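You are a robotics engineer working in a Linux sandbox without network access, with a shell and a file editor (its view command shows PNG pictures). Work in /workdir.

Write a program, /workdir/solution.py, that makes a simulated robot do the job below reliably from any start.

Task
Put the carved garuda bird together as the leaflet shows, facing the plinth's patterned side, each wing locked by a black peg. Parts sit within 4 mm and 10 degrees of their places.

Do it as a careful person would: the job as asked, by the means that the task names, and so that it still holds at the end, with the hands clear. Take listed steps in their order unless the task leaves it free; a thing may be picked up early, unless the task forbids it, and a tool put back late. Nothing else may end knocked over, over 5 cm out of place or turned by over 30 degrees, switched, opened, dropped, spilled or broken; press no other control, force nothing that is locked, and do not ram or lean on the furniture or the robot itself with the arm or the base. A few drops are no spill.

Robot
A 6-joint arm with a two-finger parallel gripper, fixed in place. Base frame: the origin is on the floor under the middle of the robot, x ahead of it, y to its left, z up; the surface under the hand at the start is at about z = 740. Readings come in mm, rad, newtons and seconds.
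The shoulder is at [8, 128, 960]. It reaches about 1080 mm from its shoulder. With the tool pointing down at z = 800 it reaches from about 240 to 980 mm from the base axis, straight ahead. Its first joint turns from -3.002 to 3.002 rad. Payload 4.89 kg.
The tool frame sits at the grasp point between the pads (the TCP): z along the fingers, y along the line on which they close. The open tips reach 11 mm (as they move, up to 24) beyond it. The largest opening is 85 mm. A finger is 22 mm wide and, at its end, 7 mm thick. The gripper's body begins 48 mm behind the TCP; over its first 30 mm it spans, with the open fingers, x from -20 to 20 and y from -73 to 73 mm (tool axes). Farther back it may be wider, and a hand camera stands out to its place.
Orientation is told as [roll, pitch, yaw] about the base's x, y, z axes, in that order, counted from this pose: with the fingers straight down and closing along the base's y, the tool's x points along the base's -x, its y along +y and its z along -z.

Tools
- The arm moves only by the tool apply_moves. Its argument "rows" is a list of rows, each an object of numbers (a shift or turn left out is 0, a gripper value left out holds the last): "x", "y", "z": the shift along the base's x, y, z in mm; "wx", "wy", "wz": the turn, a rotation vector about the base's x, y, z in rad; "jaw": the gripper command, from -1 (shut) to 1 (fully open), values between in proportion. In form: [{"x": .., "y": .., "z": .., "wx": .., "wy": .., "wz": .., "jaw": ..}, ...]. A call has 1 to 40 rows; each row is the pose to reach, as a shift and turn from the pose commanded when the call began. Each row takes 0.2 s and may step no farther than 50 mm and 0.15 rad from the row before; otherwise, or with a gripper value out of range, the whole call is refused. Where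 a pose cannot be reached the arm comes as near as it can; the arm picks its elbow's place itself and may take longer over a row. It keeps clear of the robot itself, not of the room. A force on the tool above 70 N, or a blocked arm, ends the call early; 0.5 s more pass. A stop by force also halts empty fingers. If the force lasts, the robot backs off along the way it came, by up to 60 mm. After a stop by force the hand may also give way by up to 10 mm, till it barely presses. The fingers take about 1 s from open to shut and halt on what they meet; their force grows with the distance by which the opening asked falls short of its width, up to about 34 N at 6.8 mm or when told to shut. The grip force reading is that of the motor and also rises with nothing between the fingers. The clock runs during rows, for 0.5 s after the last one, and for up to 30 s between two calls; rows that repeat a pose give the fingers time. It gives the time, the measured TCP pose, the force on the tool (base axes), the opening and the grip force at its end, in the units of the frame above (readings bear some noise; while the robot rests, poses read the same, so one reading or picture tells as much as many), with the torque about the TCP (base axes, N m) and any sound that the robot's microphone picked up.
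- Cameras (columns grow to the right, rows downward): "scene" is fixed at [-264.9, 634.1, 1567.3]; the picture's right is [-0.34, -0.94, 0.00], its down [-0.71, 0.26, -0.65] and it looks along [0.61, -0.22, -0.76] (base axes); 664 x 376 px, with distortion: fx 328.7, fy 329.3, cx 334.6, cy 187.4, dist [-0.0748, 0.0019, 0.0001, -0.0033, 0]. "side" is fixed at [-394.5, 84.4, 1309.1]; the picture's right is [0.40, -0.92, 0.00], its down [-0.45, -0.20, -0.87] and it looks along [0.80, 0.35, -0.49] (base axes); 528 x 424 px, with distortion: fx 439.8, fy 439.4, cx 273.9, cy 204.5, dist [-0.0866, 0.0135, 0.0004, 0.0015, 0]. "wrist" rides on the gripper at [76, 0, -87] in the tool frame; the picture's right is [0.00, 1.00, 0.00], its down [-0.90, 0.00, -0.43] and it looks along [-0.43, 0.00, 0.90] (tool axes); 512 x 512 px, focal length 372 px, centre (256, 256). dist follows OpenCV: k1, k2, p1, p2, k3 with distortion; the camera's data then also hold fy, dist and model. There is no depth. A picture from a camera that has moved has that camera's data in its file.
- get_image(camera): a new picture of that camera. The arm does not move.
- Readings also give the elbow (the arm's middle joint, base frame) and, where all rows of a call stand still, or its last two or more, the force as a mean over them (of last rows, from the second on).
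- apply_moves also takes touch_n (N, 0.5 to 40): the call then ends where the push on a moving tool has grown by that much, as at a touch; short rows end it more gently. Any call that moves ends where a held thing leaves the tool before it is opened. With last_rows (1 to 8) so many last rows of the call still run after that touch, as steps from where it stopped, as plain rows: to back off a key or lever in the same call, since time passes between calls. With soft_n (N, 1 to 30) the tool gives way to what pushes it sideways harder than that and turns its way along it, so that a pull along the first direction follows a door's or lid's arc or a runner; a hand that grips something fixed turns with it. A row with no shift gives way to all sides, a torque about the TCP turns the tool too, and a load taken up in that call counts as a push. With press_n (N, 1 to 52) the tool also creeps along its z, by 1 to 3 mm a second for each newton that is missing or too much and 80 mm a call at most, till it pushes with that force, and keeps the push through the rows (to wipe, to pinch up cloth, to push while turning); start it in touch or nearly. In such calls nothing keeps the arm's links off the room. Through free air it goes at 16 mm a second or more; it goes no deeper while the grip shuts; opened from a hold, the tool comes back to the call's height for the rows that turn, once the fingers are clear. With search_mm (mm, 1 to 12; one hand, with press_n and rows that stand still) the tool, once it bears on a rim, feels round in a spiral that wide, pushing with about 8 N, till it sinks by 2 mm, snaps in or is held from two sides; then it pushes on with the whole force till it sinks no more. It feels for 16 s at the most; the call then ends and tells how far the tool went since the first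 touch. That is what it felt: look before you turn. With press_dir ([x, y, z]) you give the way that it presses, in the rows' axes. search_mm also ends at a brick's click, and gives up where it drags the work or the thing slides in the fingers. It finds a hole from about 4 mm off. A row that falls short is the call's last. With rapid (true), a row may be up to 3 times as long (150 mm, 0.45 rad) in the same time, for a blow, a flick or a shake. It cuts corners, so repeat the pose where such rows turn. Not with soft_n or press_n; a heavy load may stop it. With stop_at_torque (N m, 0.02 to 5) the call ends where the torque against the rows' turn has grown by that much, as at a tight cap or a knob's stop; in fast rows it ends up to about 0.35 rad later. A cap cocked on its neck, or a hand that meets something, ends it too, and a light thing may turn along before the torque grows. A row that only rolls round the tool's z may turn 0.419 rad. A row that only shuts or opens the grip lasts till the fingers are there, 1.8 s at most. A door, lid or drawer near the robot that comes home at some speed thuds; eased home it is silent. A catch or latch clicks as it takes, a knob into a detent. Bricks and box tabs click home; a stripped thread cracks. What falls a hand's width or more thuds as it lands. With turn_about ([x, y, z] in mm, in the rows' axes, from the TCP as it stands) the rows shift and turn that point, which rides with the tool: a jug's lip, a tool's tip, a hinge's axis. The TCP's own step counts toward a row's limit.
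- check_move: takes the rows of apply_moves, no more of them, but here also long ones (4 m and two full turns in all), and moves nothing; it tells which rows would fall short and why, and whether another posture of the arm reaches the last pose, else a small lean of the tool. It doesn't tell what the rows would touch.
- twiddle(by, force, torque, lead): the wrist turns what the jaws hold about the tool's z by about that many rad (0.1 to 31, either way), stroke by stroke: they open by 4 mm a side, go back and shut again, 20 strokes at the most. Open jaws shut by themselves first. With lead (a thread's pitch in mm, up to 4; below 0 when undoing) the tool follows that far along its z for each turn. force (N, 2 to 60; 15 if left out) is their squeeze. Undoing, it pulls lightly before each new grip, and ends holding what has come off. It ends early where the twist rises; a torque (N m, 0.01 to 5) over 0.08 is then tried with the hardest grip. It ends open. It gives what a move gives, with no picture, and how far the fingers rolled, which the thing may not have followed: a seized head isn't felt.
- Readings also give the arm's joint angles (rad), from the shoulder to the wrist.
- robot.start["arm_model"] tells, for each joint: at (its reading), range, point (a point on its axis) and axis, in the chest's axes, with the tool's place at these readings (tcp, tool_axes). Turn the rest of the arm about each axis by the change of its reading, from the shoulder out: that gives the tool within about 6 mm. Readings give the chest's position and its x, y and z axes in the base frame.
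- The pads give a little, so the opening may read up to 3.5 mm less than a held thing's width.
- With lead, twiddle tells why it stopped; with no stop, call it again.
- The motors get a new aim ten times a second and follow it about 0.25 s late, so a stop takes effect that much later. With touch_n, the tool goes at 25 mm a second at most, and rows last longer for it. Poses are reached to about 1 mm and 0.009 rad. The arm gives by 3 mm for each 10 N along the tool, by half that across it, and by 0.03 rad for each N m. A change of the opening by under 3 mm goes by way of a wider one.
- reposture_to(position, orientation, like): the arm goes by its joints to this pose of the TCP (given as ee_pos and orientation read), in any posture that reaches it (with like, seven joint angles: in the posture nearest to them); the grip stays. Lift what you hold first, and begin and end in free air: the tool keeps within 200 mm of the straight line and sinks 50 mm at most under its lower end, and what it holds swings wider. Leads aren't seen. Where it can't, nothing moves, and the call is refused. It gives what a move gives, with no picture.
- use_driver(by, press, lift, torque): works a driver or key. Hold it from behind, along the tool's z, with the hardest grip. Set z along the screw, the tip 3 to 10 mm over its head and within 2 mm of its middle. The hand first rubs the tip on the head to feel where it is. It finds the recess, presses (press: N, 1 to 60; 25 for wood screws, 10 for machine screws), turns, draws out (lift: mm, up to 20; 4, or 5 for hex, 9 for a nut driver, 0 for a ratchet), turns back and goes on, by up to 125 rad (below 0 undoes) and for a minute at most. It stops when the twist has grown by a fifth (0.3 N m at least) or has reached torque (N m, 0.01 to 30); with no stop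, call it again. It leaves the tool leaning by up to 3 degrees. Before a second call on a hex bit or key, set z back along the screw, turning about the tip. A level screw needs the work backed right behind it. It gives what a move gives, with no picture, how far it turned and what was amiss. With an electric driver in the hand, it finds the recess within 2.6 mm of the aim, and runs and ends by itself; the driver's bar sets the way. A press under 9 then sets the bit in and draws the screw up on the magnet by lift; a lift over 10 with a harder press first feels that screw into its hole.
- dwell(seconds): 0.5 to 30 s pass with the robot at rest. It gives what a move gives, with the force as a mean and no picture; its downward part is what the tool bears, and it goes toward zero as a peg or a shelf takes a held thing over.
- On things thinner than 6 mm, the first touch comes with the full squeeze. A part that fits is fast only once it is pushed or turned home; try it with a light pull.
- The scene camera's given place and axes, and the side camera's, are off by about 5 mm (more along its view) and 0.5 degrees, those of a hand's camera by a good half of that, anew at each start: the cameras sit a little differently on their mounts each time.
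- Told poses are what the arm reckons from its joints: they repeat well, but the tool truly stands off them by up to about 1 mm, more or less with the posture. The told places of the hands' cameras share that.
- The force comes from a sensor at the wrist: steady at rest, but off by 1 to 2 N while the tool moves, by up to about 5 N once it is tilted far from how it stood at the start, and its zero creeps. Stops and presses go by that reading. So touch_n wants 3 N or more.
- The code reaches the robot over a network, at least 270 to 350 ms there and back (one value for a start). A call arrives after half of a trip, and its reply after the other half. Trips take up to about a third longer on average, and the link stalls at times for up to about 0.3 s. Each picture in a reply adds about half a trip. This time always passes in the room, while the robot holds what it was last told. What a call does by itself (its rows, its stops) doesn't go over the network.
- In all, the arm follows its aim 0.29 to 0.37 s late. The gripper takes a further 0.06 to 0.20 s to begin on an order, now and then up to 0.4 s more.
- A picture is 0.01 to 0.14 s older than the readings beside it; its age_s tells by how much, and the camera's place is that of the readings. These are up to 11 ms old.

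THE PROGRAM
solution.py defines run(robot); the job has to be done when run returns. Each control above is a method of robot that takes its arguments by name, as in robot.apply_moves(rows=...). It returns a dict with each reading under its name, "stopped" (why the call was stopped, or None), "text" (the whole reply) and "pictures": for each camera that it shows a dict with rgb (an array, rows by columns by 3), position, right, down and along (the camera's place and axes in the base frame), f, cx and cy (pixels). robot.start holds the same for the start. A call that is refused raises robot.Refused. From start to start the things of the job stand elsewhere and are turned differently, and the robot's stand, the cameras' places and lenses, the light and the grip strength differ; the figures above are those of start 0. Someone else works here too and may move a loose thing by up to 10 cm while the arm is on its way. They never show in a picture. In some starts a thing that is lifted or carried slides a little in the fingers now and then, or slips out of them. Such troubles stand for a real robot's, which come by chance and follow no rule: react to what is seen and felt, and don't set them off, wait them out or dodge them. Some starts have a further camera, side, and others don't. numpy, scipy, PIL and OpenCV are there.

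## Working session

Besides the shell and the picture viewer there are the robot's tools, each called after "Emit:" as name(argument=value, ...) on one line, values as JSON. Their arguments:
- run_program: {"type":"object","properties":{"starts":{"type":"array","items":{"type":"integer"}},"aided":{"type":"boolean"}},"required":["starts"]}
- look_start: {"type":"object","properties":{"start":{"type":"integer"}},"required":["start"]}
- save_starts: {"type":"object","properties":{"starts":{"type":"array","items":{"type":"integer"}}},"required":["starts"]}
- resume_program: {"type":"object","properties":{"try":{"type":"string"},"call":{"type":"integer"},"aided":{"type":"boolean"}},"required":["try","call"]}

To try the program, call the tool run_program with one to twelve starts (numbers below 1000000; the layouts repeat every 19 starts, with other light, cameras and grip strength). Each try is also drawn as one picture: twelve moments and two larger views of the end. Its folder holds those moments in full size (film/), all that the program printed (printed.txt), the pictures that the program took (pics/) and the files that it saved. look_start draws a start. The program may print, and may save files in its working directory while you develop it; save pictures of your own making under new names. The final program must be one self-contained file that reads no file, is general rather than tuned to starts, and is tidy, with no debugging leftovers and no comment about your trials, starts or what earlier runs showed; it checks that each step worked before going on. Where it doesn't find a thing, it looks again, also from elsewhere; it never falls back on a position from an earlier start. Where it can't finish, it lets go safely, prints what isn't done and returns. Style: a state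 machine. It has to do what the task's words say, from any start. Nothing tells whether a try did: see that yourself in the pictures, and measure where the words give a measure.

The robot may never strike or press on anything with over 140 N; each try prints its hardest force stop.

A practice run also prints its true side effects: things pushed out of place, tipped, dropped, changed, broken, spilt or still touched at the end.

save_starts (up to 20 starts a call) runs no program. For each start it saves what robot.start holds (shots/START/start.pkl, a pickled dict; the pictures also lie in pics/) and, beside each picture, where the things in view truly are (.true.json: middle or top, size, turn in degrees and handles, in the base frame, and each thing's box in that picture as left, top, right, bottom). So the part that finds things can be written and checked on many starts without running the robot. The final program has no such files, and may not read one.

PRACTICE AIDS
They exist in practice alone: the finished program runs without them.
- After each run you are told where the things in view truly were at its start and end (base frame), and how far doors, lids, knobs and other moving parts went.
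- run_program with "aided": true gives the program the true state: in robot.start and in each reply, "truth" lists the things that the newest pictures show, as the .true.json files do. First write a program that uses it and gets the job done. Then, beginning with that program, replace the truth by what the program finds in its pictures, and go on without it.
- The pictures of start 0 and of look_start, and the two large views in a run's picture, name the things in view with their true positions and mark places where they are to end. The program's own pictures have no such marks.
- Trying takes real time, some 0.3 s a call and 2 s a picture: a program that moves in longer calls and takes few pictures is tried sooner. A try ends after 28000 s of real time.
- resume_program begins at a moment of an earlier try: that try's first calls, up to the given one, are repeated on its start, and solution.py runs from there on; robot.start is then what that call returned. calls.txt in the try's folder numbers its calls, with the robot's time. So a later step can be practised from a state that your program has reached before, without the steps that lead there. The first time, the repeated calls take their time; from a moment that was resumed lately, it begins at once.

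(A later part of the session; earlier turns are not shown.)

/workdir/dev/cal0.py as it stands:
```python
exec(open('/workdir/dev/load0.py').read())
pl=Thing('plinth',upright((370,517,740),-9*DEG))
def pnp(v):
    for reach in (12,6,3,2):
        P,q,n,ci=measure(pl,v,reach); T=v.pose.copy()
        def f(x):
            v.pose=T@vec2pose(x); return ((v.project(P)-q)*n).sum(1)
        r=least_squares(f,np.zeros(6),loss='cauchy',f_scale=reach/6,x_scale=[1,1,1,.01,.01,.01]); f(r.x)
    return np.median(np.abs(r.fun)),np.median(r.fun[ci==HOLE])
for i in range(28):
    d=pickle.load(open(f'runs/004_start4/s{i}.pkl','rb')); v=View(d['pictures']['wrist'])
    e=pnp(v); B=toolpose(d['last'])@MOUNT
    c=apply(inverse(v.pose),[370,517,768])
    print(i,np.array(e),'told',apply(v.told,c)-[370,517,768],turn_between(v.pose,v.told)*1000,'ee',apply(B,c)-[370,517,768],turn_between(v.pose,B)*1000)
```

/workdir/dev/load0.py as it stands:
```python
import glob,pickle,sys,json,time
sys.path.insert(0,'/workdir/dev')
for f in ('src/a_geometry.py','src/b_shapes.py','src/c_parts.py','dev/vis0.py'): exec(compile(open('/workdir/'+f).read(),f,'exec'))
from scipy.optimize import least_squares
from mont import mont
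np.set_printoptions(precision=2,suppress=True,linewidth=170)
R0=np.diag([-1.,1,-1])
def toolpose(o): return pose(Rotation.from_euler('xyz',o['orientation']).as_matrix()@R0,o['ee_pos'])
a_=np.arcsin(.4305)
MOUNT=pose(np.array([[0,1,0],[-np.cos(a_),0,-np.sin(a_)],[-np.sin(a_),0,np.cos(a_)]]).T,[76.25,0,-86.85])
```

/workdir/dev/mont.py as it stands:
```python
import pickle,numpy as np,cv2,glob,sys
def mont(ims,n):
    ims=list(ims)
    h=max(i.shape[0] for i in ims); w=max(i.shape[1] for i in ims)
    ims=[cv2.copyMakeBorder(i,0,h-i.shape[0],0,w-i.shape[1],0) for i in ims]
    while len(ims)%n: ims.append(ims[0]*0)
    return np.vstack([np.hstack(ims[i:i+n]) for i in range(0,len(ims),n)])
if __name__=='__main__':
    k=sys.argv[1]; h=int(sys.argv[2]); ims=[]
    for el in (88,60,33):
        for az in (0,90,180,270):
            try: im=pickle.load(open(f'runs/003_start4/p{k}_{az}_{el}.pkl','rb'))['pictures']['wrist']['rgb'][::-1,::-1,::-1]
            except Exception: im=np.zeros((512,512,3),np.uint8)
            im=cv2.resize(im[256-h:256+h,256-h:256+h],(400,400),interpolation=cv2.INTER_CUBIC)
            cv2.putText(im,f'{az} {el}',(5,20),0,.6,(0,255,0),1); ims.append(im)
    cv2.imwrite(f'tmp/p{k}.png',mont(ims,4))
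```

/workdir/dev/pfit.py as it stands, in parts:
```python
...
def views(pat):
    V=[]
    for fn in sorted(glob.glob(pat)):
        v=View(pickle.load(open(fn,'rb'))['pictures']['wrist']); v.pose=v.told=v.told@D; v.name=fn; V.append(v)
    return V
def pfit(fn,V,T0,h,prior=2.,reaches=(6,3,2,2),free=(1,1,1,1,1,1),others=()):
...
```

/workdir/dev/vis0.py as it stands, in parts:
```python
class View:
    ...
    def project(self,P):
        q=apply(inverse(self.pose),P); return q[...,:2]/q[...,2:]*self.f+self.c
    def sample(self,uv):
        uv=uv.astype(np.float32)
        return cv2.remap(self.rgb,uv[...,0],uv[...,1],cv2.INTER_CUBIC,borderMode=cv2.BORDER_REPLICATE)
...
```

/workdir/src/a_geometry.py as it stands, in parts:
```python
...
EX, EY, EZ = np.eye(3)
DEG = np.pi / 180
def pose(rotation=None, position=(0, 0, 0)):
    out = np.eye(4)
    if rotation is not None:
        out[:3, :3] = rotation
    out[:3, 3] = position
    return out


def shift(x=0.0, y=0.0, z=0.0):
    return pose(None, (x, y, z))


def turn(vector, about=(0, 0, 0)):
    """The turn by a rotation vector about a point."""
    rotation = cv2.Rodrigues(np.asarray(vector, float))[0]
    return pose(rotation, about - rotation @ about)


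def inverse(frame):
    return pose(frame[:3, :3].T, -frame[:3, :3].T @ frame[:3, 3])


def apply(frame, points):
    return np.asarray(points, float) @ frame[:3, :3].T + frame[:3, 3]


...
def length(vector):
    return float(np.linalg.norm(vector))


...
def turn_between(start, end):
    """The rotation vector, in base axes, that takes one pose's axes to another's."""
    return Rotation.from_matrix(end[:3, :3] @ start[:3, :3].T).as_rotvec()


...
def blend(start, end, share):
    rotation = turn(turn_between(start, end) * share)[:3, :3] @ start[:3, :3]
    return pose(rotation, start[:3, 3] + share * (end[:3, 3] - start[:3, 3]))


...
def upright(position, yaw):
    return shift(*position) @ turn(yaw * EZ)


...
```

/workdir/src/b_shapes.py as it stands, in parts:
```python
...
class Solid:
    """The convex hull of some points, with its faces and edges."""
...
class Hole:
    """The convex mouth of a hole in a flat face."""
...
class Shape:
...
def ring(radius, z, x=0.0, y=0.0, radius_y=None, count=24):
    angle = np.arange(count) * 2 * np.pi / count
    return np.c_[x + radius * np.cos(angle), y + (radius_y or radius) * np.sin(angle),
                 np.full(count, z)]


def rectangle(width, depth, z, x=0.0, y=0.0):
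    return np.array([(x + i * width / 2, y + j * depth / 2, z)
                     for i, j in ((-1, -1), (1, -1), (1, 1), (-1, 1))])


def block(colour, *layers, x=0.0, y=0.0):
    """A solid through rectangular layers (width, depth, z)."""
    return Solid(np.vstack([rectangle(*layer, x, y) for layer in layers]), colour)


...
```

View /workdir/tmp/fit.png

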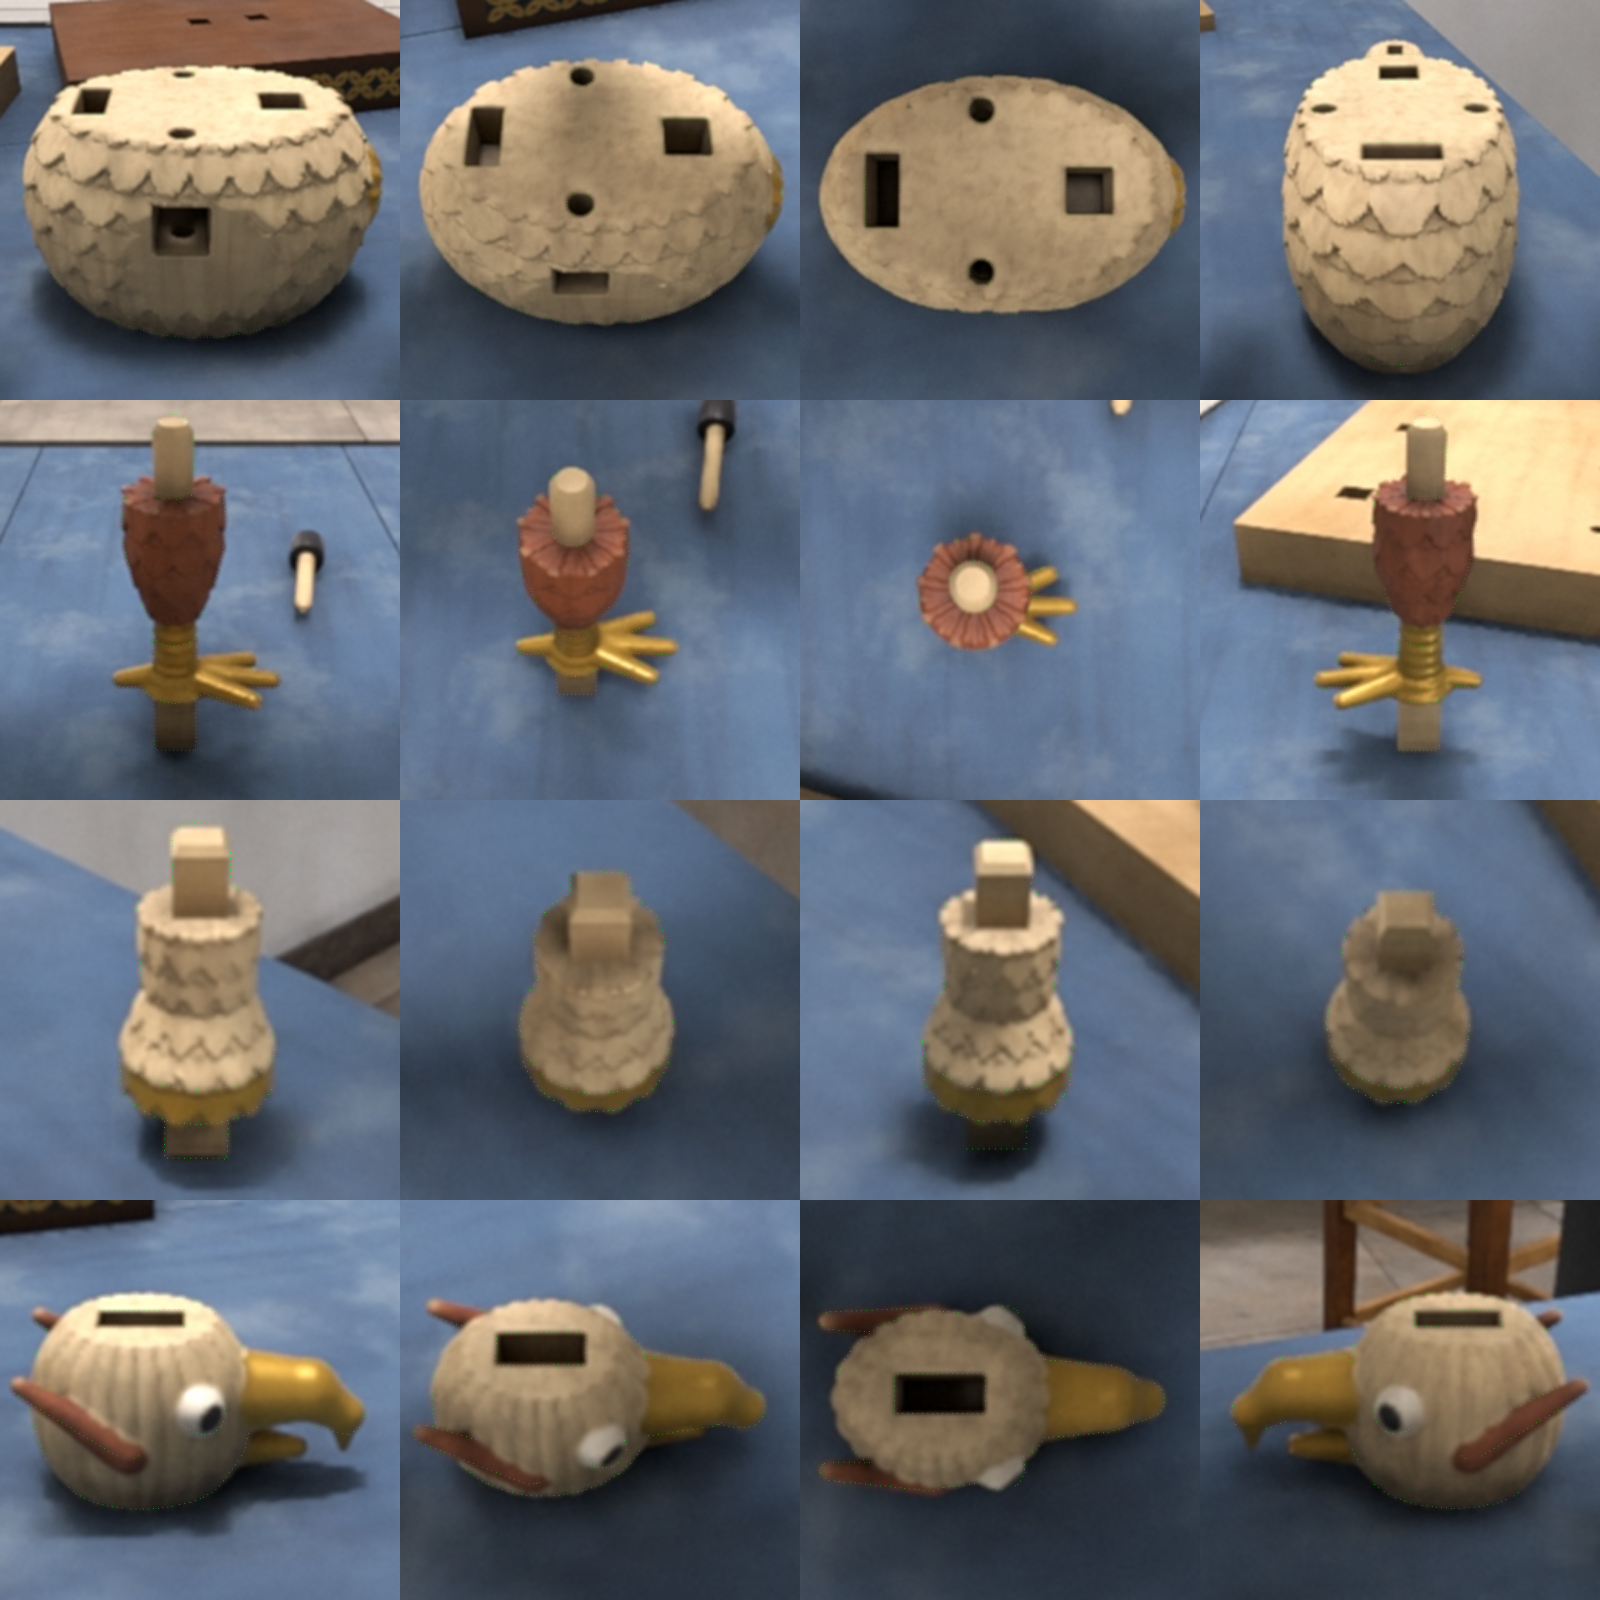

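```bash
cd /workdir && cat > dev/t1.py <<'EOF'
exec(open('/workdir/dev/cal0.py').read().split('for i in range(28)')[0])
D=pickle.load(open('tmp/delta4.pkl','rb'))
for i in range(18,28):
    d=pickle.load(open(f'runs/004_start4/s{i}.pkl','rb')); v=View(d['pictures']['wrist']); v.pose=v.pose@D
    e=pnp(v); T=v.pose@inverse(D)@inverse(MOUNT); print(i,apply(T,[0,0,60]))
def rect(fn,T,xs,zs,s=5,D=D,g=10):
    v=View(pickle.load(open(fn,'rb'))['pictures']['wrist']); v.pose=v.told@D
    X,Z=np.meshgrid(np.arange(xs[0],xs[1],1/s),np.arange(zs[1],zs[0],-1/s))
    im=np.clip(v.sample(v.project(apply(T,np.stack([X,0*X,Z],-1))))*1.3,0,255).astype(np.uint8)[:,:,::-1].copy()
    for x in range(-200,200,g):
        for z in range(-200,200,g):
            cv2.drawMarker(im,(int((x-xs[0])*s),int((zs[1]-z)*s)),(0,255,0) if x and z else (255,0,255),0,5)
    return im
R='runs/003_start4/'
ims=[rect(R+'p1_0_33.pkl',upright((285.91,373.68,740.12),66.19*DEG)@shift(-28,0,0)@turn(EZ*np.pi/2),(-30,30),(10,60),10),
 rect(R+'p6_90_88.pkl',upright((677.5,452.5,756),1*DEG)@turn(-EX*np.pi/2),(-20,130),(-85,40),4),
 cv2.resize(np.hstack([pickle.load(open(f'runs/004_start4/j{j}.pkl','rb'))['pictures']['wrist']['rgb'][::-1,::-1,::-1][:256] for j in (1,0)]),None,fx=.58,fy=.58),
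 cv2.resize(np.hstack([pickle.load(open(f'runs/004_start4/j{j}.pkl','rb'))['pictures']['wrist']['rgb'][::-1,::-1,::-1][:256] for j in (-.5,-.85)]),None,fx=.58,fy=.58)]
cv2.imwrite('tmp/r.png',np.vstack([mont(ims[:2],2)[:,:1180],mont(ims[2:],2)[:,:1180]]))
EOF
python3 dev/t1.py
```

```text
18 [370.48 516.86 777.9 ]
19 [371.27 516.39 777.91]
20 [371.29 516.41 777.93]
21 [371.31 516.36 776.87]
22 [371.2  516.36 775.86]
23 [371.24 516.33 774.84]
24 [371.31 516.34 773.83]
25 [371.26 516.37 772.84]
26 [371.26 516.4  771.85]
27 [371.31 516.38 770.85]
```

View /workdir/tmp/r.png

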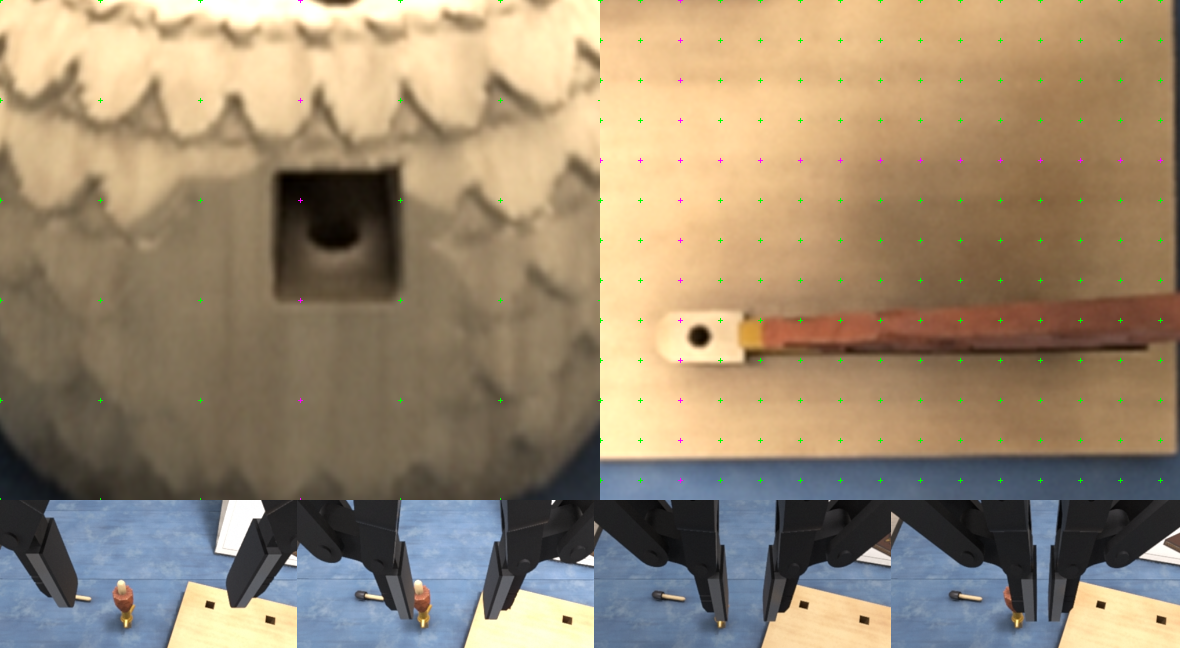

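```bash
cd /workdir && cat > src/e_kinematics.py <<'EOF'


# ----------------------------------------------------------------------------
# The arm's kinematics.
# ----------------------------------------------------------------------------

BASE = np.array([60.0, 0.0, 960.0])
UPPER_ARM, FOREARM, WRIST_SIDE, WRIST_DROP, TOOL_LENGTH = 425.0, 392.0, 134.0, 100.0, 242.0
JOINT_LOW = np.array([-2.9, -1.6, 0.25, -1.1, 0.35, -3.02])
JOINT_HIGH = np.array([2.9, 1.9, 2.8, 4.7, 2.8, 3.02])
FLANGE = pose([[-1, 0, 0], [0, 0, 1], [0, 1, 0]], (0, TOOL_LENGTH, 0))
DOWN = pose(np.diag([-1.0, 1.0, -1.0]))
CAMERA_MOUNT = shift(76.25, 0, -86.85) @ turn(-0.445 * EY) @ turn(90 * DEG * EZ)


def arm_frames(joints):
    """The frames at the elbow, at the forearm's end, in the wrist and at the TCP."""
    elbow = shift(*BASE) @ turn(joints[0] * EZ) @ turn(joints[1] * EY) @ shift(z=UPPER_ARM)
    forearm = elbow @ turn(joints[2] * EY) @ shift(z=FOREARM) @ turn(-joints[3] * EY)
    wrist = forearm @ shift(WRIST_DROP, WRIST_SIDE) @ turn(-joints[4] * EX)
    return elbow, forearm, wrist, wrist @ turn(joints[5] * EY) @ FLANGE


def joints_for(tool):
    """The joint angles, elbow up, that reach a pose of the tool; None if there are none."""
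    wrist = tool[:3, 3] - TOOL_LENGTH * tool[:3, 2] - BASE
    radius = length(wrist[:2])
    if radius < WRIST_SIDE + 50:
        return None
    pan = np.arctan2(wrist[1], wrist[0]) - np.arcsin(WRIST_SIDE / radius)
    back = turn(-pan * EZ)
    wrist, axis = apply(back, wrist), apply(back, tool[:3, 2])
    bend, pitch = np.arccos(np.clip(axis[1], -1, 1)), np.arctan2(-axis[0], -axis[2])
    x, z = wrist[0] - WRIST_DROP * np.cos(pitch), wrist[2] + WRIST_DROP * np.sin(pitch)
    cosine = (x * x + z * z - UPPER_ARM ** 2 - FOREARM ** 2) / (2 * UPPER_ARM * FOREARM)
    if abs(cosine) > 1:
        return None
    elbow = np.arccos(cosine)
    lift = np.arctan2(x, z) - np.arctan2(FOREARM * np.sin(elbow), UPPER_ARM + FOREARM * cosine)
    rest = turn(bend * EX) @ turn(-pitch * EY) @ back @ tool @ inverse(FLANGE)
    joints = np.array([pan, lift, elbow, lift + elbow - pitch, bend,
                       np.arctan2(rest[0, 2], rest[0, 0])])
    return joints if ((joints > JOINT_LOW) & (joints < JOINT_HIGH)).all() else None
EOF
cat > dev/base1.py <<'EOF'
import pickle,time
np.set_printoptions(precision=2,suppress=True,linewidth=170)
class Arm:
    def __init__(s,robot):
        s.r=robot; s.last=robot.start; s.off=np.array([-.45,.45,0]); s.roff=turn([.0008,-.0014,-.0007]); s.aim=s.tool()
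    def tool(s):
        o=s.last; return shift(*(o['ee_pos']+s.off))@s.roff@pose(Rotation.from_euler('xyz',o['orientation']).as_matrix())@DOWN
    def send(s,poses,w=None,**kw):
        for k in range(0,len(poses),40):
            rows=[dict(zip(('x','y','z','wx','wy','wz'),map(float,np.r_[T[:3,3]-s.aim[:3,3],turn_between(s.aim,T)]))) for T in poses[k:k+40]]
            if w is not None:
                for r in rows: r['jaw']=float(np.clip(w/42.5-1,-1,1))
            s.last=s.r.apply_moves(rows=rows,**kw); s.aim=poses[k:k+40][-1]
            if s.last['stopped'] or 'press_n' in kw:
                print('STOP',s.last['stopped'],[ (k,v) for k,v in s.last.items() if k not in s.r.start and 'joints allow' not in k]); s.aim=s.tool(); break
        return s.last
    def line(s,T,step=45,ease=True,**kw):
        d=length(T[:3,3]-s.aim[:3,3]); n=max(1,int(np.ceil(max(d/step,length(turn_between(s.aim,T))/.14))))
        f=[i/n for i in range(1,n+1)]
        if ease and d/n>6: f=f[:-1]+[1-3/d,1]
        return s.send([blend(s.aim,T,x) for x in f],**kw)
    def travel(s,T,z=960,**kw):
        A=s.aim.copy();A[2,3]=max(z,A[2,3]);B=T.copy();B[2,3]=max(z,B[2,3]+4)
        s.line(A)
        qa,qb=joints_for(A),joints_for(B); n=int(np.abs(qb-qa)@[18,15,10,3,7,7.5])+1
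        s.send([arm_frames(qa+(qb-qa)*i/n)[3] for i in range(1,n+1)],**kw)
        s.line(T)
    def grip(s,w): s.send([s.aim],w=w); s.pr('grip')
    def pr(s,t=''):
        o=s.last; print(t,o['clock'],s.tool()[:3,3],s.tool()[:3,3]-s.aim[:3,3],o['force'],o['wrist_torque'],o['width'],o['grip_force'],[ (k,v) for k,v in s.last.items() if k not in s.r.start and 'joints allow' not in k])
    def snap(s,name,cam='wrist',sync=True):
        o=s.r.get_image(camera=cam)
        pickle.dump(dict(o,aim=s.aim,last={k:v for k,v in s.last.items() if k!='pictures'}),open(f'{name}.pkl','wb'))
        p=o['pictures'][cam]
        if sync and cam=='wrist':
            T=pose(Rotation.from_matrix(np.c_[p['right'],p['down'],p['along']]).as_matrix(),p['position'])@inverse(CAMERA_MOUNT)
            s.aim=blend(s.aim,T,.4)
        return o
    def look(s,target,dist,az,el):
        al=np.array([np.cos(az)*np.cos(el),np.sin(az)*np.cos(el),-np.sin(el)])
        right=np.array([-np.sin(az),np.cos(az),0])
        return pose(np.c_[right,np.cross(al,right),al],np.asarray(target)-al*dist)@inverse(CAMERA_MOUNT)
EOF
cat src/a_geometry.py src/e_kinematics.py dev/base1.py - > solution.py <<'EOF'
def run(robot):
    a=Arm(robot); print(joints_for(a.aim),a.last['joint angles'])
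    def shots(name,c,d=170):
        for az,el in((0,88),(0,55),(90,55),(170,55),(-80,55)):
            a.travel(a.look(c,d,az*DEG,el*DEG),880); a.snap(f'{name}_{az}_{el}')
    shots('lh',(137,525,762),260); shots('wh',(678,452,760),300)
    def pick(name,G,w=40):
        a.travel(shift(z=40)@G,w=w); a.snap(name+'_pre'); a.line(G,15); a.grip(0); a.snap(name+'_g',sync=False); a.line(shift(z=60)@G,15); a.pr('lifted'); a.snap(name+'_l')
    def lay(name,c,z,ang=50):
        a.travel(upright((c[0],c[1],z),0)@turn(EX*ang*DEG)@DOWN); a.grip(85); a.line(shift(z=80)@a.aim)
    def where(n,c):
        a.travel(a.look((*c,745),300,0,88*DEG)); t=min([t for t in a.snap('x')['truth'] if n in t['name']],key=lambda t:length(np.array(t['centre'][:2])-c)); print(t); return t['centre']
    pick('wing',upright((738,408,785),1*DEG)@DOWN); lay('wing',(720,290),805); shots('wingflat',where('carved wing',(720,290)),190)
    pick('tail',upright((589,400,835),1*DEG)@DOWN); lay('tail',(540,290),810); shots('tailflat',where('tail',(540,290)),190)
    pick('crest',upright((185,453,792),-27*DEG)@DOWN); lay('crest',(100,670),790); shots('crestflat',where('crest',(100,670)),150)
    pick('head',upright((387.06,329.08,768),63.5*DEG)@turn(EZ*np.pi/2)@DOWN,60); lay('head',(390,329),790,65); shots('headside',where('head',(390,329)),160)
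    pick('body',upright((285.91,373.68,782),66.2*DEG)@turn(EZ*np.pi/2)@DOWN,85); lay('body',(280,360),795,62); shots('bodyside',where('body',(280,360)),180)
EOF
```

```text
(no output)
```

Emit:
run_program(starts=[4], aided=true)

```text
start 4: the program ran to its end; ended at 538 s after 237 calls; force stops 0; side effects: none; picture: runs/005_start4/film.png
truly, at the start (base frame, mm): bird plinth middle [370.0, 517.0, 754.0], turned -9.0 degrees; carved bird body middle [287.0, 373.0, 768.0], turned 66.0 degrees; bird leg middle [-17.0, 601.0, 780.0], turned 170.0 degrees; carved wing middle [637.0, 501.0, 793.0], turned -179.0 degrees; black locking peg middle [-85.0, 650.0, 746.0], turned -109.0 degrees; bird leg middle [32.0, 372.0, 780.0], turned -16.0 degrees; carved wing middle [738.0, 408.0, 793.0], turned 1.0 degrees; black locking peg middle [-18.0, 439.0, 746.0], turned -76.0 degrees; fan-shaped tail middle [589.0, 400.0, 807.0], turned 1.0 degrees; bird neck middle [178.0, 359.0, 768.0], turned -53.0 degrees; beaked bird head middle [396.0, 324.0, 756.0], turned 63.0 degrees; red crest middle [185.0, 453.0, 773.0], turned -27.0 degrees; leg holder middle [137.0, 525.0, 751.0], turned -27.0 degrees; bird leaflet middle [365.0, 714.0, 873.0], turned -23.0 degrees
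truly, at the end (base frame, mm): bird plinth middle [370.0, 517.0, 754.0], turned -9.0 degrees; carved bird body middle [310.0, 419.0, 768.0], turned 43.0 degrees; bird leg middle [-17.0, 601.0, 780.0], turned 170.0 degrees; carved wing middle [637.0, 500.0, 793.0], turned -179.0 degrees; black locking peg middle [-85.0, 650.0, 746.0], turned -109.0 degrees; bird leg middle [32.0, 372.0, 780.0], turned -16.0 degrees; carved wing middle [732.0, 277.0, 745.0], turned 5.0 degrees; black locking peg middle [-18.0, 439.0, 746.0], turned -76.0 degrees; fan-shaped tail middle [541.0, 311.0, 743.0], turned 1.0 degrees; bird neck middle [178.0, 359.0, 768.0], turned -53.0 degrees; beaked bird head middle [392.0, 405.0, 753.0], turned -176.0 degrees; red crest middle [104.0, 676.0, 744.0], turned 4.0 degrees; leg holder middle [138.0, 515.0, 751.0], turned -27.0 degrees; bird leaflet middle [367.0, 719.0, 873.0], turned -24.0 degrees; wing holder middle [678.0, 451.0, 753.0], turned 1.0 degrees
'centre': [732.0, 277.0, 745.0], 'size': [127.0, 12.0, 98.0], 'yaw': 5.0, 'tilt': 90, 'foot_top_z': [738.0, 752.0]}
grip 200.8 [588.75 400.25 835.1 ] [-0.25  0.25  0.1 ] [-0.1, 0.0, 0.8] [0.02, -0.02, 0.0] 6.8 31.8 [('mean force', [-0.11, -0.21, 0.87])]
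lifted 203.2 [588.75 400.25 895.  ] [-0.25  0.25  0.  ] [0.8, 0.3, 0.1] [-0.03, 0.11, -0.02] 6.8 31.8 []
grip 216.8 [540.25 290.05 809.6 ] [ 0.25  0.05 -0.4 ] [0.7, 0.7, 0.9] [-0.18, -0.03, 0.02] 85.2 0.0 [('mean force', [0.55, 0.4, 0.93])]
{'name': 'fan-shaped tail', 'centre': [541.0, 311.0, 743.0], 'size': [76.0, 7.0, 110.0], 'yaw': 1.0, 'tilt': 90, 'foot_top_z': [740.0, 747.0]}
grip 283.6 [184.85 453.25 792.4 ] [-0.15  0.25  0.4 ] [0.0, -0.2, 0.9] [0.04, 0.0, -0.02] 7.2 31.3 [('mean force', [-0.2, -0.13, 0.64])]
lifted 286.0 [184.75 453.25 852.4 ] [-0.25  0.25  0.4 ] [-0.1, 0.0, -0.5] [0.0, -0.01, -0.03] 7.2 31.7 []
grip 297.1 [100.65 671.25 793.4 ] [0.65 1.25 3.4 ] [0.6, 4.6, 7.8] [-0.47, -0.15, -0.04] 84.0 0.0 [('mean force', [-0.02, 2.57, 4.65])]
{'name': 'red crest', 'centre': [104.0, 676.0, 744.0], 'size': [42.0, 7.0, 45.0], 'yaw': 4.0, 'tilt': 90, 'foot_top_z': [740.0, 747.0]}
grip 371.7 [387.25 329.15 768.3 ] [0.19 0.07 0.3 ] [-0.3, 0.7, 0.5] [-0.07, -0.05, -0.01] 33.6 31.9 [('mean force', [-0.29, 0.33, 0.47])]
lifted 374.3 [386.85 329.15 828.3 ] [-0.21  0.07  0.3 ] [-0.3, -0.3, -0.4] [0.05, -0.03, -0.03] 33.6 31.8 []
grip 389.7 [390.15 329.15 790.9 ] [0.15 0.15 0.9 ] [-0.2, 1.7, 2.7] [-0.03, -0.12, -0.07] 84.8 0.0 [('mean force', [-0.15, 0.81, 1.34])]
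{'name': 'beaked bird head', 'centre': [392.0, 405.0, 753.0], 'size': [34.0, 60.0, 32.0], 'yaw': -176.0, 'tilt': 77, 'foot_top_z': [724.0, 782.0]}
grip 462.2 [285.85 374.15 782.3 ] [-0.06  0.47  0.3 ] [-0.4, -0.1, 0.3] [0.02, -0.05, -0.01] 56.0 31.6 [('mean force', [-0.35, -0.36, 0.4])]
STOP stopped in row 5: the held thing left the tool; the commanded pose is now the measured one [('stopped in row 5', 'the held thing left the tool; the commanded pose is now the measured one')]
lifted 465.3 [285.55 373.85 842.3 ] [0. 0. 0.] [-0.7, -0.2, -0.1] [0.04, -0.1, -0.01] 0.0 21.3 [('stopped in row 5', 'the held thing left the tool; the commanded pose is now the measured one')]
grip 482.6 [279.75 359.75 932.8 ] [ -0.25  -0.25 137.8 ] [-0.2, 0.3, 0.2] [-0.05, -0.14, -0.07] 84.8 0.0 [('mean force', [-0.1, 0.3, 0.49])]
{'name': 'carved bird body', 'centre': [310.0, 419.0, 768.0], 'size': [56.0, 92.0, 56.0], 'yaw': 43.0, 'tilt': 90, 'foot_top_z': [740.0, 796.0]}
```

```bash
cd /workdir; head -5 runs/005_start4/printed.txt; python3 - <<'EOF'
import sys; sys.path.insert(0,'/workdir/dev')
from mont import *
N='wing_g wing_l tail_l crest_l head_l body_g body_l wingflat_0_88 tailflat_0_88 crestflat_0_88 lh_0_88 wh_0_88 bodyside_0_55 bodyside_90_55 bodyside_170_55 bodyside_-80_55 headside_0_55 headside_90_55 headside_170_55 headside_-80_55'.split()
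ims=[cv2.putText(cv2.resize(pickle.load(open(f'runs/005_start4/{n}.pkl','rb'))['pictures']['wrist']['rgb'][::-1,::-1,::-1],(320,320),interpolation=cv2.INTER_AREA),n,(5,310),0,.6,(0,255,0),1) for n in N]
cv2.imwrite('/workdir/tmp/w.png',mont(ims,5))
print([t for t in pickle.load(open(f'runs/005_start4/body_l.pkl','rb'))['truth'] if 'body' in t['name']])
EOF
```

```text
[1.39 0.18 1.76 1.94 1.57 1.4 ] [1.393, 0.182, 0.0, 1.758, 1.939, 1.571, 1.393]
grip 116.9 [737.95 407.65 784.8 ] [-0.05 -0.35 -0.2 ] [-0.2, -0.3, 0.2] [0.04, -0.01, -0.02] 7.2 31.6 [('mean force', [-0.33, -0.21, 0.44])]
lifted 119.3 [737.45 407.55 845.2 ] [-0.55 -0.45  0.2 ] [-0.1, -0.7, -0.1] [0.11, -0.02, -0.03] 7.2 32.2 []
grip 132.2 [720.75 289.95 804.8 ] [ 0.75 -0.05 -0.2 ] [-0.2, 0.0, 0.6] [-0.09, -0.12, -0.08] 85.2 0.1 [('mean force', [0.04, 0.01, 0.51])]
{'name': 'carved wing', 'centre': [732.0, 277.0, 745.0], 'size': [127.0, 12.0, 98.0], 'yaw': 5.0, 'tilt': 90, 'foot_top_z': [738.0, 752.0]}
[{'name': 'carved bird body', 'centre': [310.0, 419.0, 768.0], 'size': [56.0, 92.0, 56.0], 'yaw': 43.0, 'tilt': 90, 'foot_top_z': [740.0, 796.0]}]
```

View /workdir/tmp/w.png

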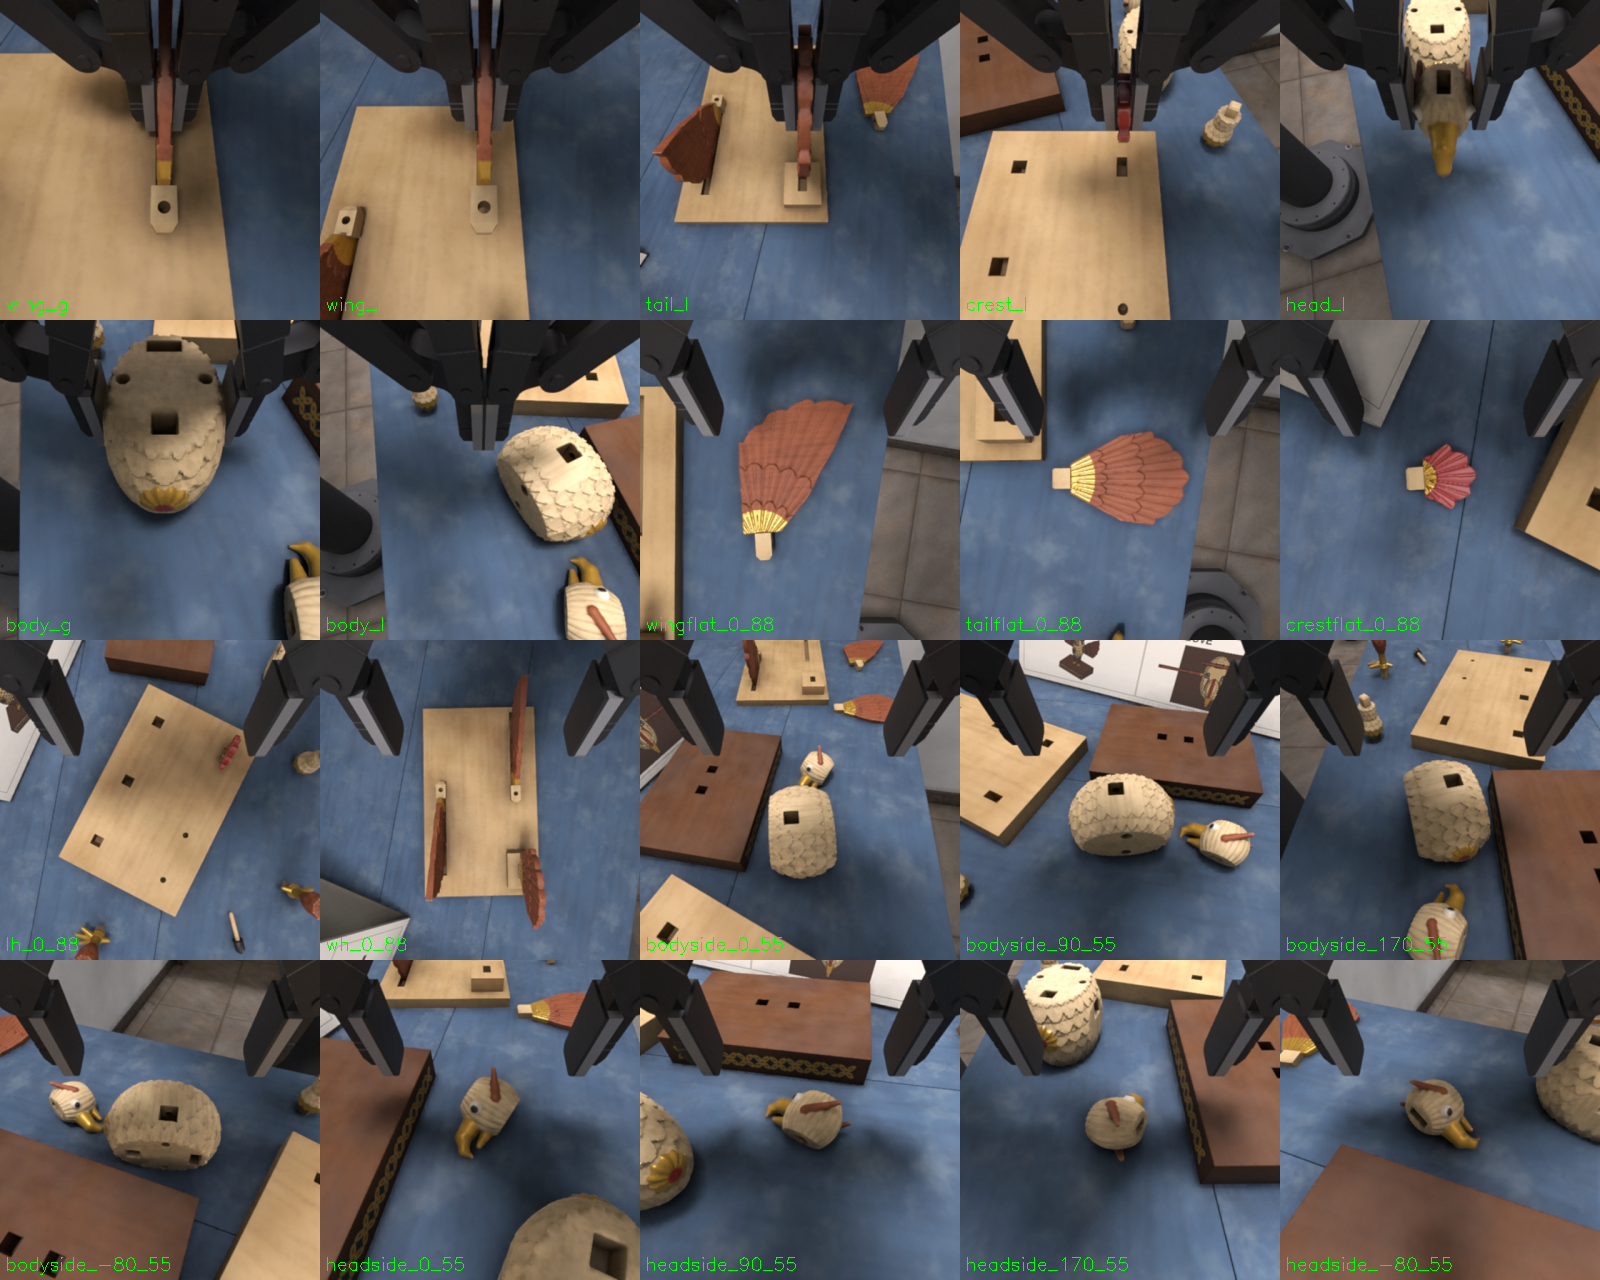

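```bash
cd /workdir && cat >> dev/pshapes.py <<'EOF'
def body(a0=23.5,b0=32.2,a1=29.6,b1=44.,a2=30.6,b2=46.8,a3=29.,b3=43.5,a4=24.3,b4=35.6,mz=36.,my=4.,mw=12.6,lx=15.,ly=-3.,lr=4.3):
    P=np.vstack([ring(a,z,radius_y=b,count=32) for a,b,z in((a0,b0,0),(a1,b1,14),(a2,b2,30),(a3,b3,44),(a4,b4,56))]); P[:,0]=np.clip(P[:,0],-28,28)
    S=[Solid(P,WOOD),Solid(apply(shift(0,0,32.3)@turn(EX*np.pi/2),np.vstack([ring(12,38),ring(12,43),ring(4,47)])),GOLD)]
    H=[Hole(ring(2.87,56,i*18,4,count=16)) for i in(-1,1)]+[Hole(rectangle(10.6,10.6,56,0,-20)),Hole(rectangle(16.6,7.6,56,0,26))]
    H+=[Hole(rectangle(mw,mw,28*i,my,mz)[:,[2,0,1]],i*EX) for i in(-1,1)]+[Hole(ring(lr,0,i*lx,ly,count=16),-EZ) for i in(-1,1)]
    return Shape(S,H)
head0=head
def head(u=8.6,uy=0.,sy=-.3):
    s=head0(a0=11.10,b0=15.11,a1=14.78,b1=18.66,a2=15.75,b2=20.01,a3=14.46,b3=18.17,a4=10.08,b4=13.00,sw=6.6,sl=14.6,sy=sy,k0=7.37,kz0=15.97,ky=-29.45,kz=17.,k1=5.93,jy=-36.15,jz=11.7,j1=3.77,ex=12.66,ey=18.68,ez=26.39,fx=14.00,fy=1.88,fz=15.69)
    return Shape(s.solids,s.holes+[Hole(rectangle(u,u,0,0,uy),-EZ)])
def lholder(w=220.,d=145.,x1=-75.,x2=0.,x3=75.,y1=40.,s1=11.,s3=11.,x4=-85.,x5=-25.,y4=-42.,r=3.):
    return Shape([block(WOOD,(w,d,0),(w,d,22))],[Hole(rectangle(s,s,22,x,y1)) for x,s in((x1,s1),(x2,s1),(x3,s3))]+[Hole(ring(r,22,x,y4,count=16)) for x in(x4,x5)])
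def wholder(w=250.,d=150.,h=14.):
    return Shape([block(WOOD,(w,d,0),(w,d,h))])
EOF
cat > dev/t2.py <<'EOF'
exec(open('/workdir/dev/pfit.py').read().split("if __name__")[0])
R='runs/005_start4/'
def rect(fn,T,xs,zs,s=5,g=10):
    v=views(R+fn+'.pkl')[0]
    X,Z=np.meshgrid(np.arange(xs[0],xs[1],1/s),np.arange(zs[1],zs[0],-1/s))
    im=np.clip(v.sample(v.project(apply(T,np.stack([X,0*X,Z],-1)))),0,255).astype(np.uint8)[:,:,::-1].copy()
    raw=im.copy()
    for x in range(-200,200,g):
        for z in range(-200,200,g):
            cv2.drawMarker(im,(int((x-xs[0])*s),int((zs[1]-z)*s)),(0,255,0) if x and z else (255,0,255),0,3)
    return im,raw
def outline(raw,xs,zs,s,eps):
    f=raw.astype(float); m=(f[...,2]-f[...,0]>12).astype(np.uint8)
    c=max(cv2.findContours(m,0,1)[0],key=cv2.contourArea); c=cv2.approxPolyDP(c,eps*s,True)[:,0]/s
    print([(round(float(x+xs[0]),1),round(float(zs[1]-y),1)) for x,y in c])
out=[]
for n,T,xs,zs in (('wingflat_0_88',upright((732,277,748),5*DEG)@turn(EX*np.pi/2)@shift(-53.5,0,-21),(-20,130),(-30,90)),('tailflat_0_88',upright((541,311,747),1*DEG)@turn(EX*np.pi/2)@shift(0,0,-55),(-50,50),(-5,115)),('crestflat_0_88',upright((104,676,747),4*DEG)@turn(EX*np.pi/2)@shift(0,0,-22.5),(-30,30),(-10,110))):
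    im,raw=rect(n,T,xs,zs,4); out.append(im); outline(rect(n,T,xs,zs,8)[1],xs,zs,8,.6)
o2=[rect('lh_0_88',upright((136.5,525.5,762),-27*DEG)@turn(-EX*np.pi/2),(-124,124),(-85,85),2.5)[0],rect('wh_0_88',upright((677.5,452.5,754),1*DEG)@turn(-EX*np.pi/2),(-130,118),(-85,85),2.5)[0]]
raw=rect('lh_0_88',upright((136.5,525.5,762),-27*DEG)@turn(-EX*np.pi/2),(-100,100),(-60,60),4)[1]
n,l,st,c=cv2.connectedComponentsWithStats((raw[...,2]<110).astype(np.uint8)); print(np.c_[c[:,0]/4-100,60-c[:,1]/4,st[:,2:4]/4])
o3=[rect('wh_90_55',upright((677.5,452.5,740),1*DEG)@shift(0,-48.5,0),(-130,130),(-10,130),2.38)[0],rect('wh_-80_55',upright((677.5,452.5,740),1*DEG)@shift(0,52.5,0),(-130,130),(-10,130),2.38)[0]]
cv2.imwrite('tmp/r.png',mont([np.hstack(out),np.hstack(o2),np.hstack(o3)],1))
for sg in (1,-1):
  for yw in (43,223):
    pfit(body,views(R+'bodyside*'),upright((309.5,419.5,768),yw*DEG)@turn(EY*sg*np.pi/2)@shift(0,1,-28),120) if (yw,sg) in ((43,1),(43,-1)) else 0
pfit(wholder,views(R+'wh_*'),upright((677.5,452.5,740),1*DEG),120,free=(1,1,0,1,1,1))
EOF
python3 dev/t2.py
```

```text
[(109.6, 66.5), (108.5, 66.9), (74.0, 48.6), (54.1, 34.8), (37.9, 25.2), (11.2, 1.1), (9.2, -7.0), (-3.8, -7.4), (-7.8, -8.4), (-10.9, -11.4), (-10.4, -18.4), (-6.8, -21.2), (10.1, -21.4), (11.2, -29.9), (62.0, -29.9), (84.5, -28.4), (85.5, -24.9), (92.6, -20.0), (96.5, -15.6), (99.8, -8.0), (106.8, -2.5), (109.2, 4.6), (108.9, 12.4), (114.2, 21.6), (116.1, 27.9), (116.0, 31.2), (113.0, 36.0), (114.0, 46.9), (112.5, 54.2), (109.1, 60.2)]
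[(-1.2, 109.2), (-4.9, 107.5), (-8.9, 104.0), (-15.2, 104.2), (-20.6, 101.5), (-23.2, 96.9), (-29.6, 92.2), (-32.2, 87.8), (-33.9, 82.2), (-37.6, 80.5), (-38.6, 77.9), (-35.0, 53.1), (-13.1, 13.9), (-9.5, 12.5), (-9.0, 0.5), (-7.1, -0.9), (5.2, -1.0), (6.6, -0.5), (7.8, 1.5), (8.0, 12.8), (11.1, 13.8), (33.1, 53.2), (36.9, 79.1), (35.5, 80.9), (32.2, 82.2), (28.6, 91.4), (25.6, 94.6), (21.5, 96.6), (20.4, 99.9), (18.2, 102.0), (13.8, 104.2), (7.1, 103.9), (3.0, 107.6)]
[(-30.0, 67.8), (29.4, 101.9), (29.9, 110.0), (-30.0, 110.0)]
[[ -1.86   0.45 200.   120.  ]
 [  0.09  43.11  12.    12.  ]
 [ 75.33  43.47  11.5   11.5 ]
 [-75.92  44.01  11.    10.75]
 [ 76.64 -39.99  44.5   22.  ]
 [-79.82 -42.34   5.5    5.5 ]
 [-24.66 -42.23   6.     5.75]
 [ 58.38 -48.5    1.     0.75]
 [ 80.47 -48.78   1.5    1.75]
 [ 71.25 -51.25   0.25   0.25]
 [ 73.83 -51.97   1.     0.75]
 [ 97.72 -58.2    6.25   5.  ]]
body [288.7  403.19 769.08] 40.235055368768315 91.00709563561682 0.4752145965739665
   a0=24.56,b0=33.98,a1=30.08,b1=42.20,a2=30.07,b2=44.19,a3=28.29,b3=43.37,a4=22.80,b4=36.44,mz=33.89,my=4.21,mw=12.61,lx=15.00,ly=-3.00,lr=4.30
body [328.74 440.13 769.45] 43.6240821349558 92.1627451801061 0.3986075175252648
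   a0=20.68,b0=31.89,a1=29.61,b1=43.51,a2=31.26,b2=45.64,a3=26.88,b3=42.99,a4=23.68,b4=36.36,mz=37.08,my=4.37,mw=13.71,lx=15.00,ly=-3.00,lr=4.30
wholder [677.37 453.06 740.  ] 1.461104639801248 0.6167982518229532 0.34459540603632466
   w=248.79,d=148.61,h=11.91
```

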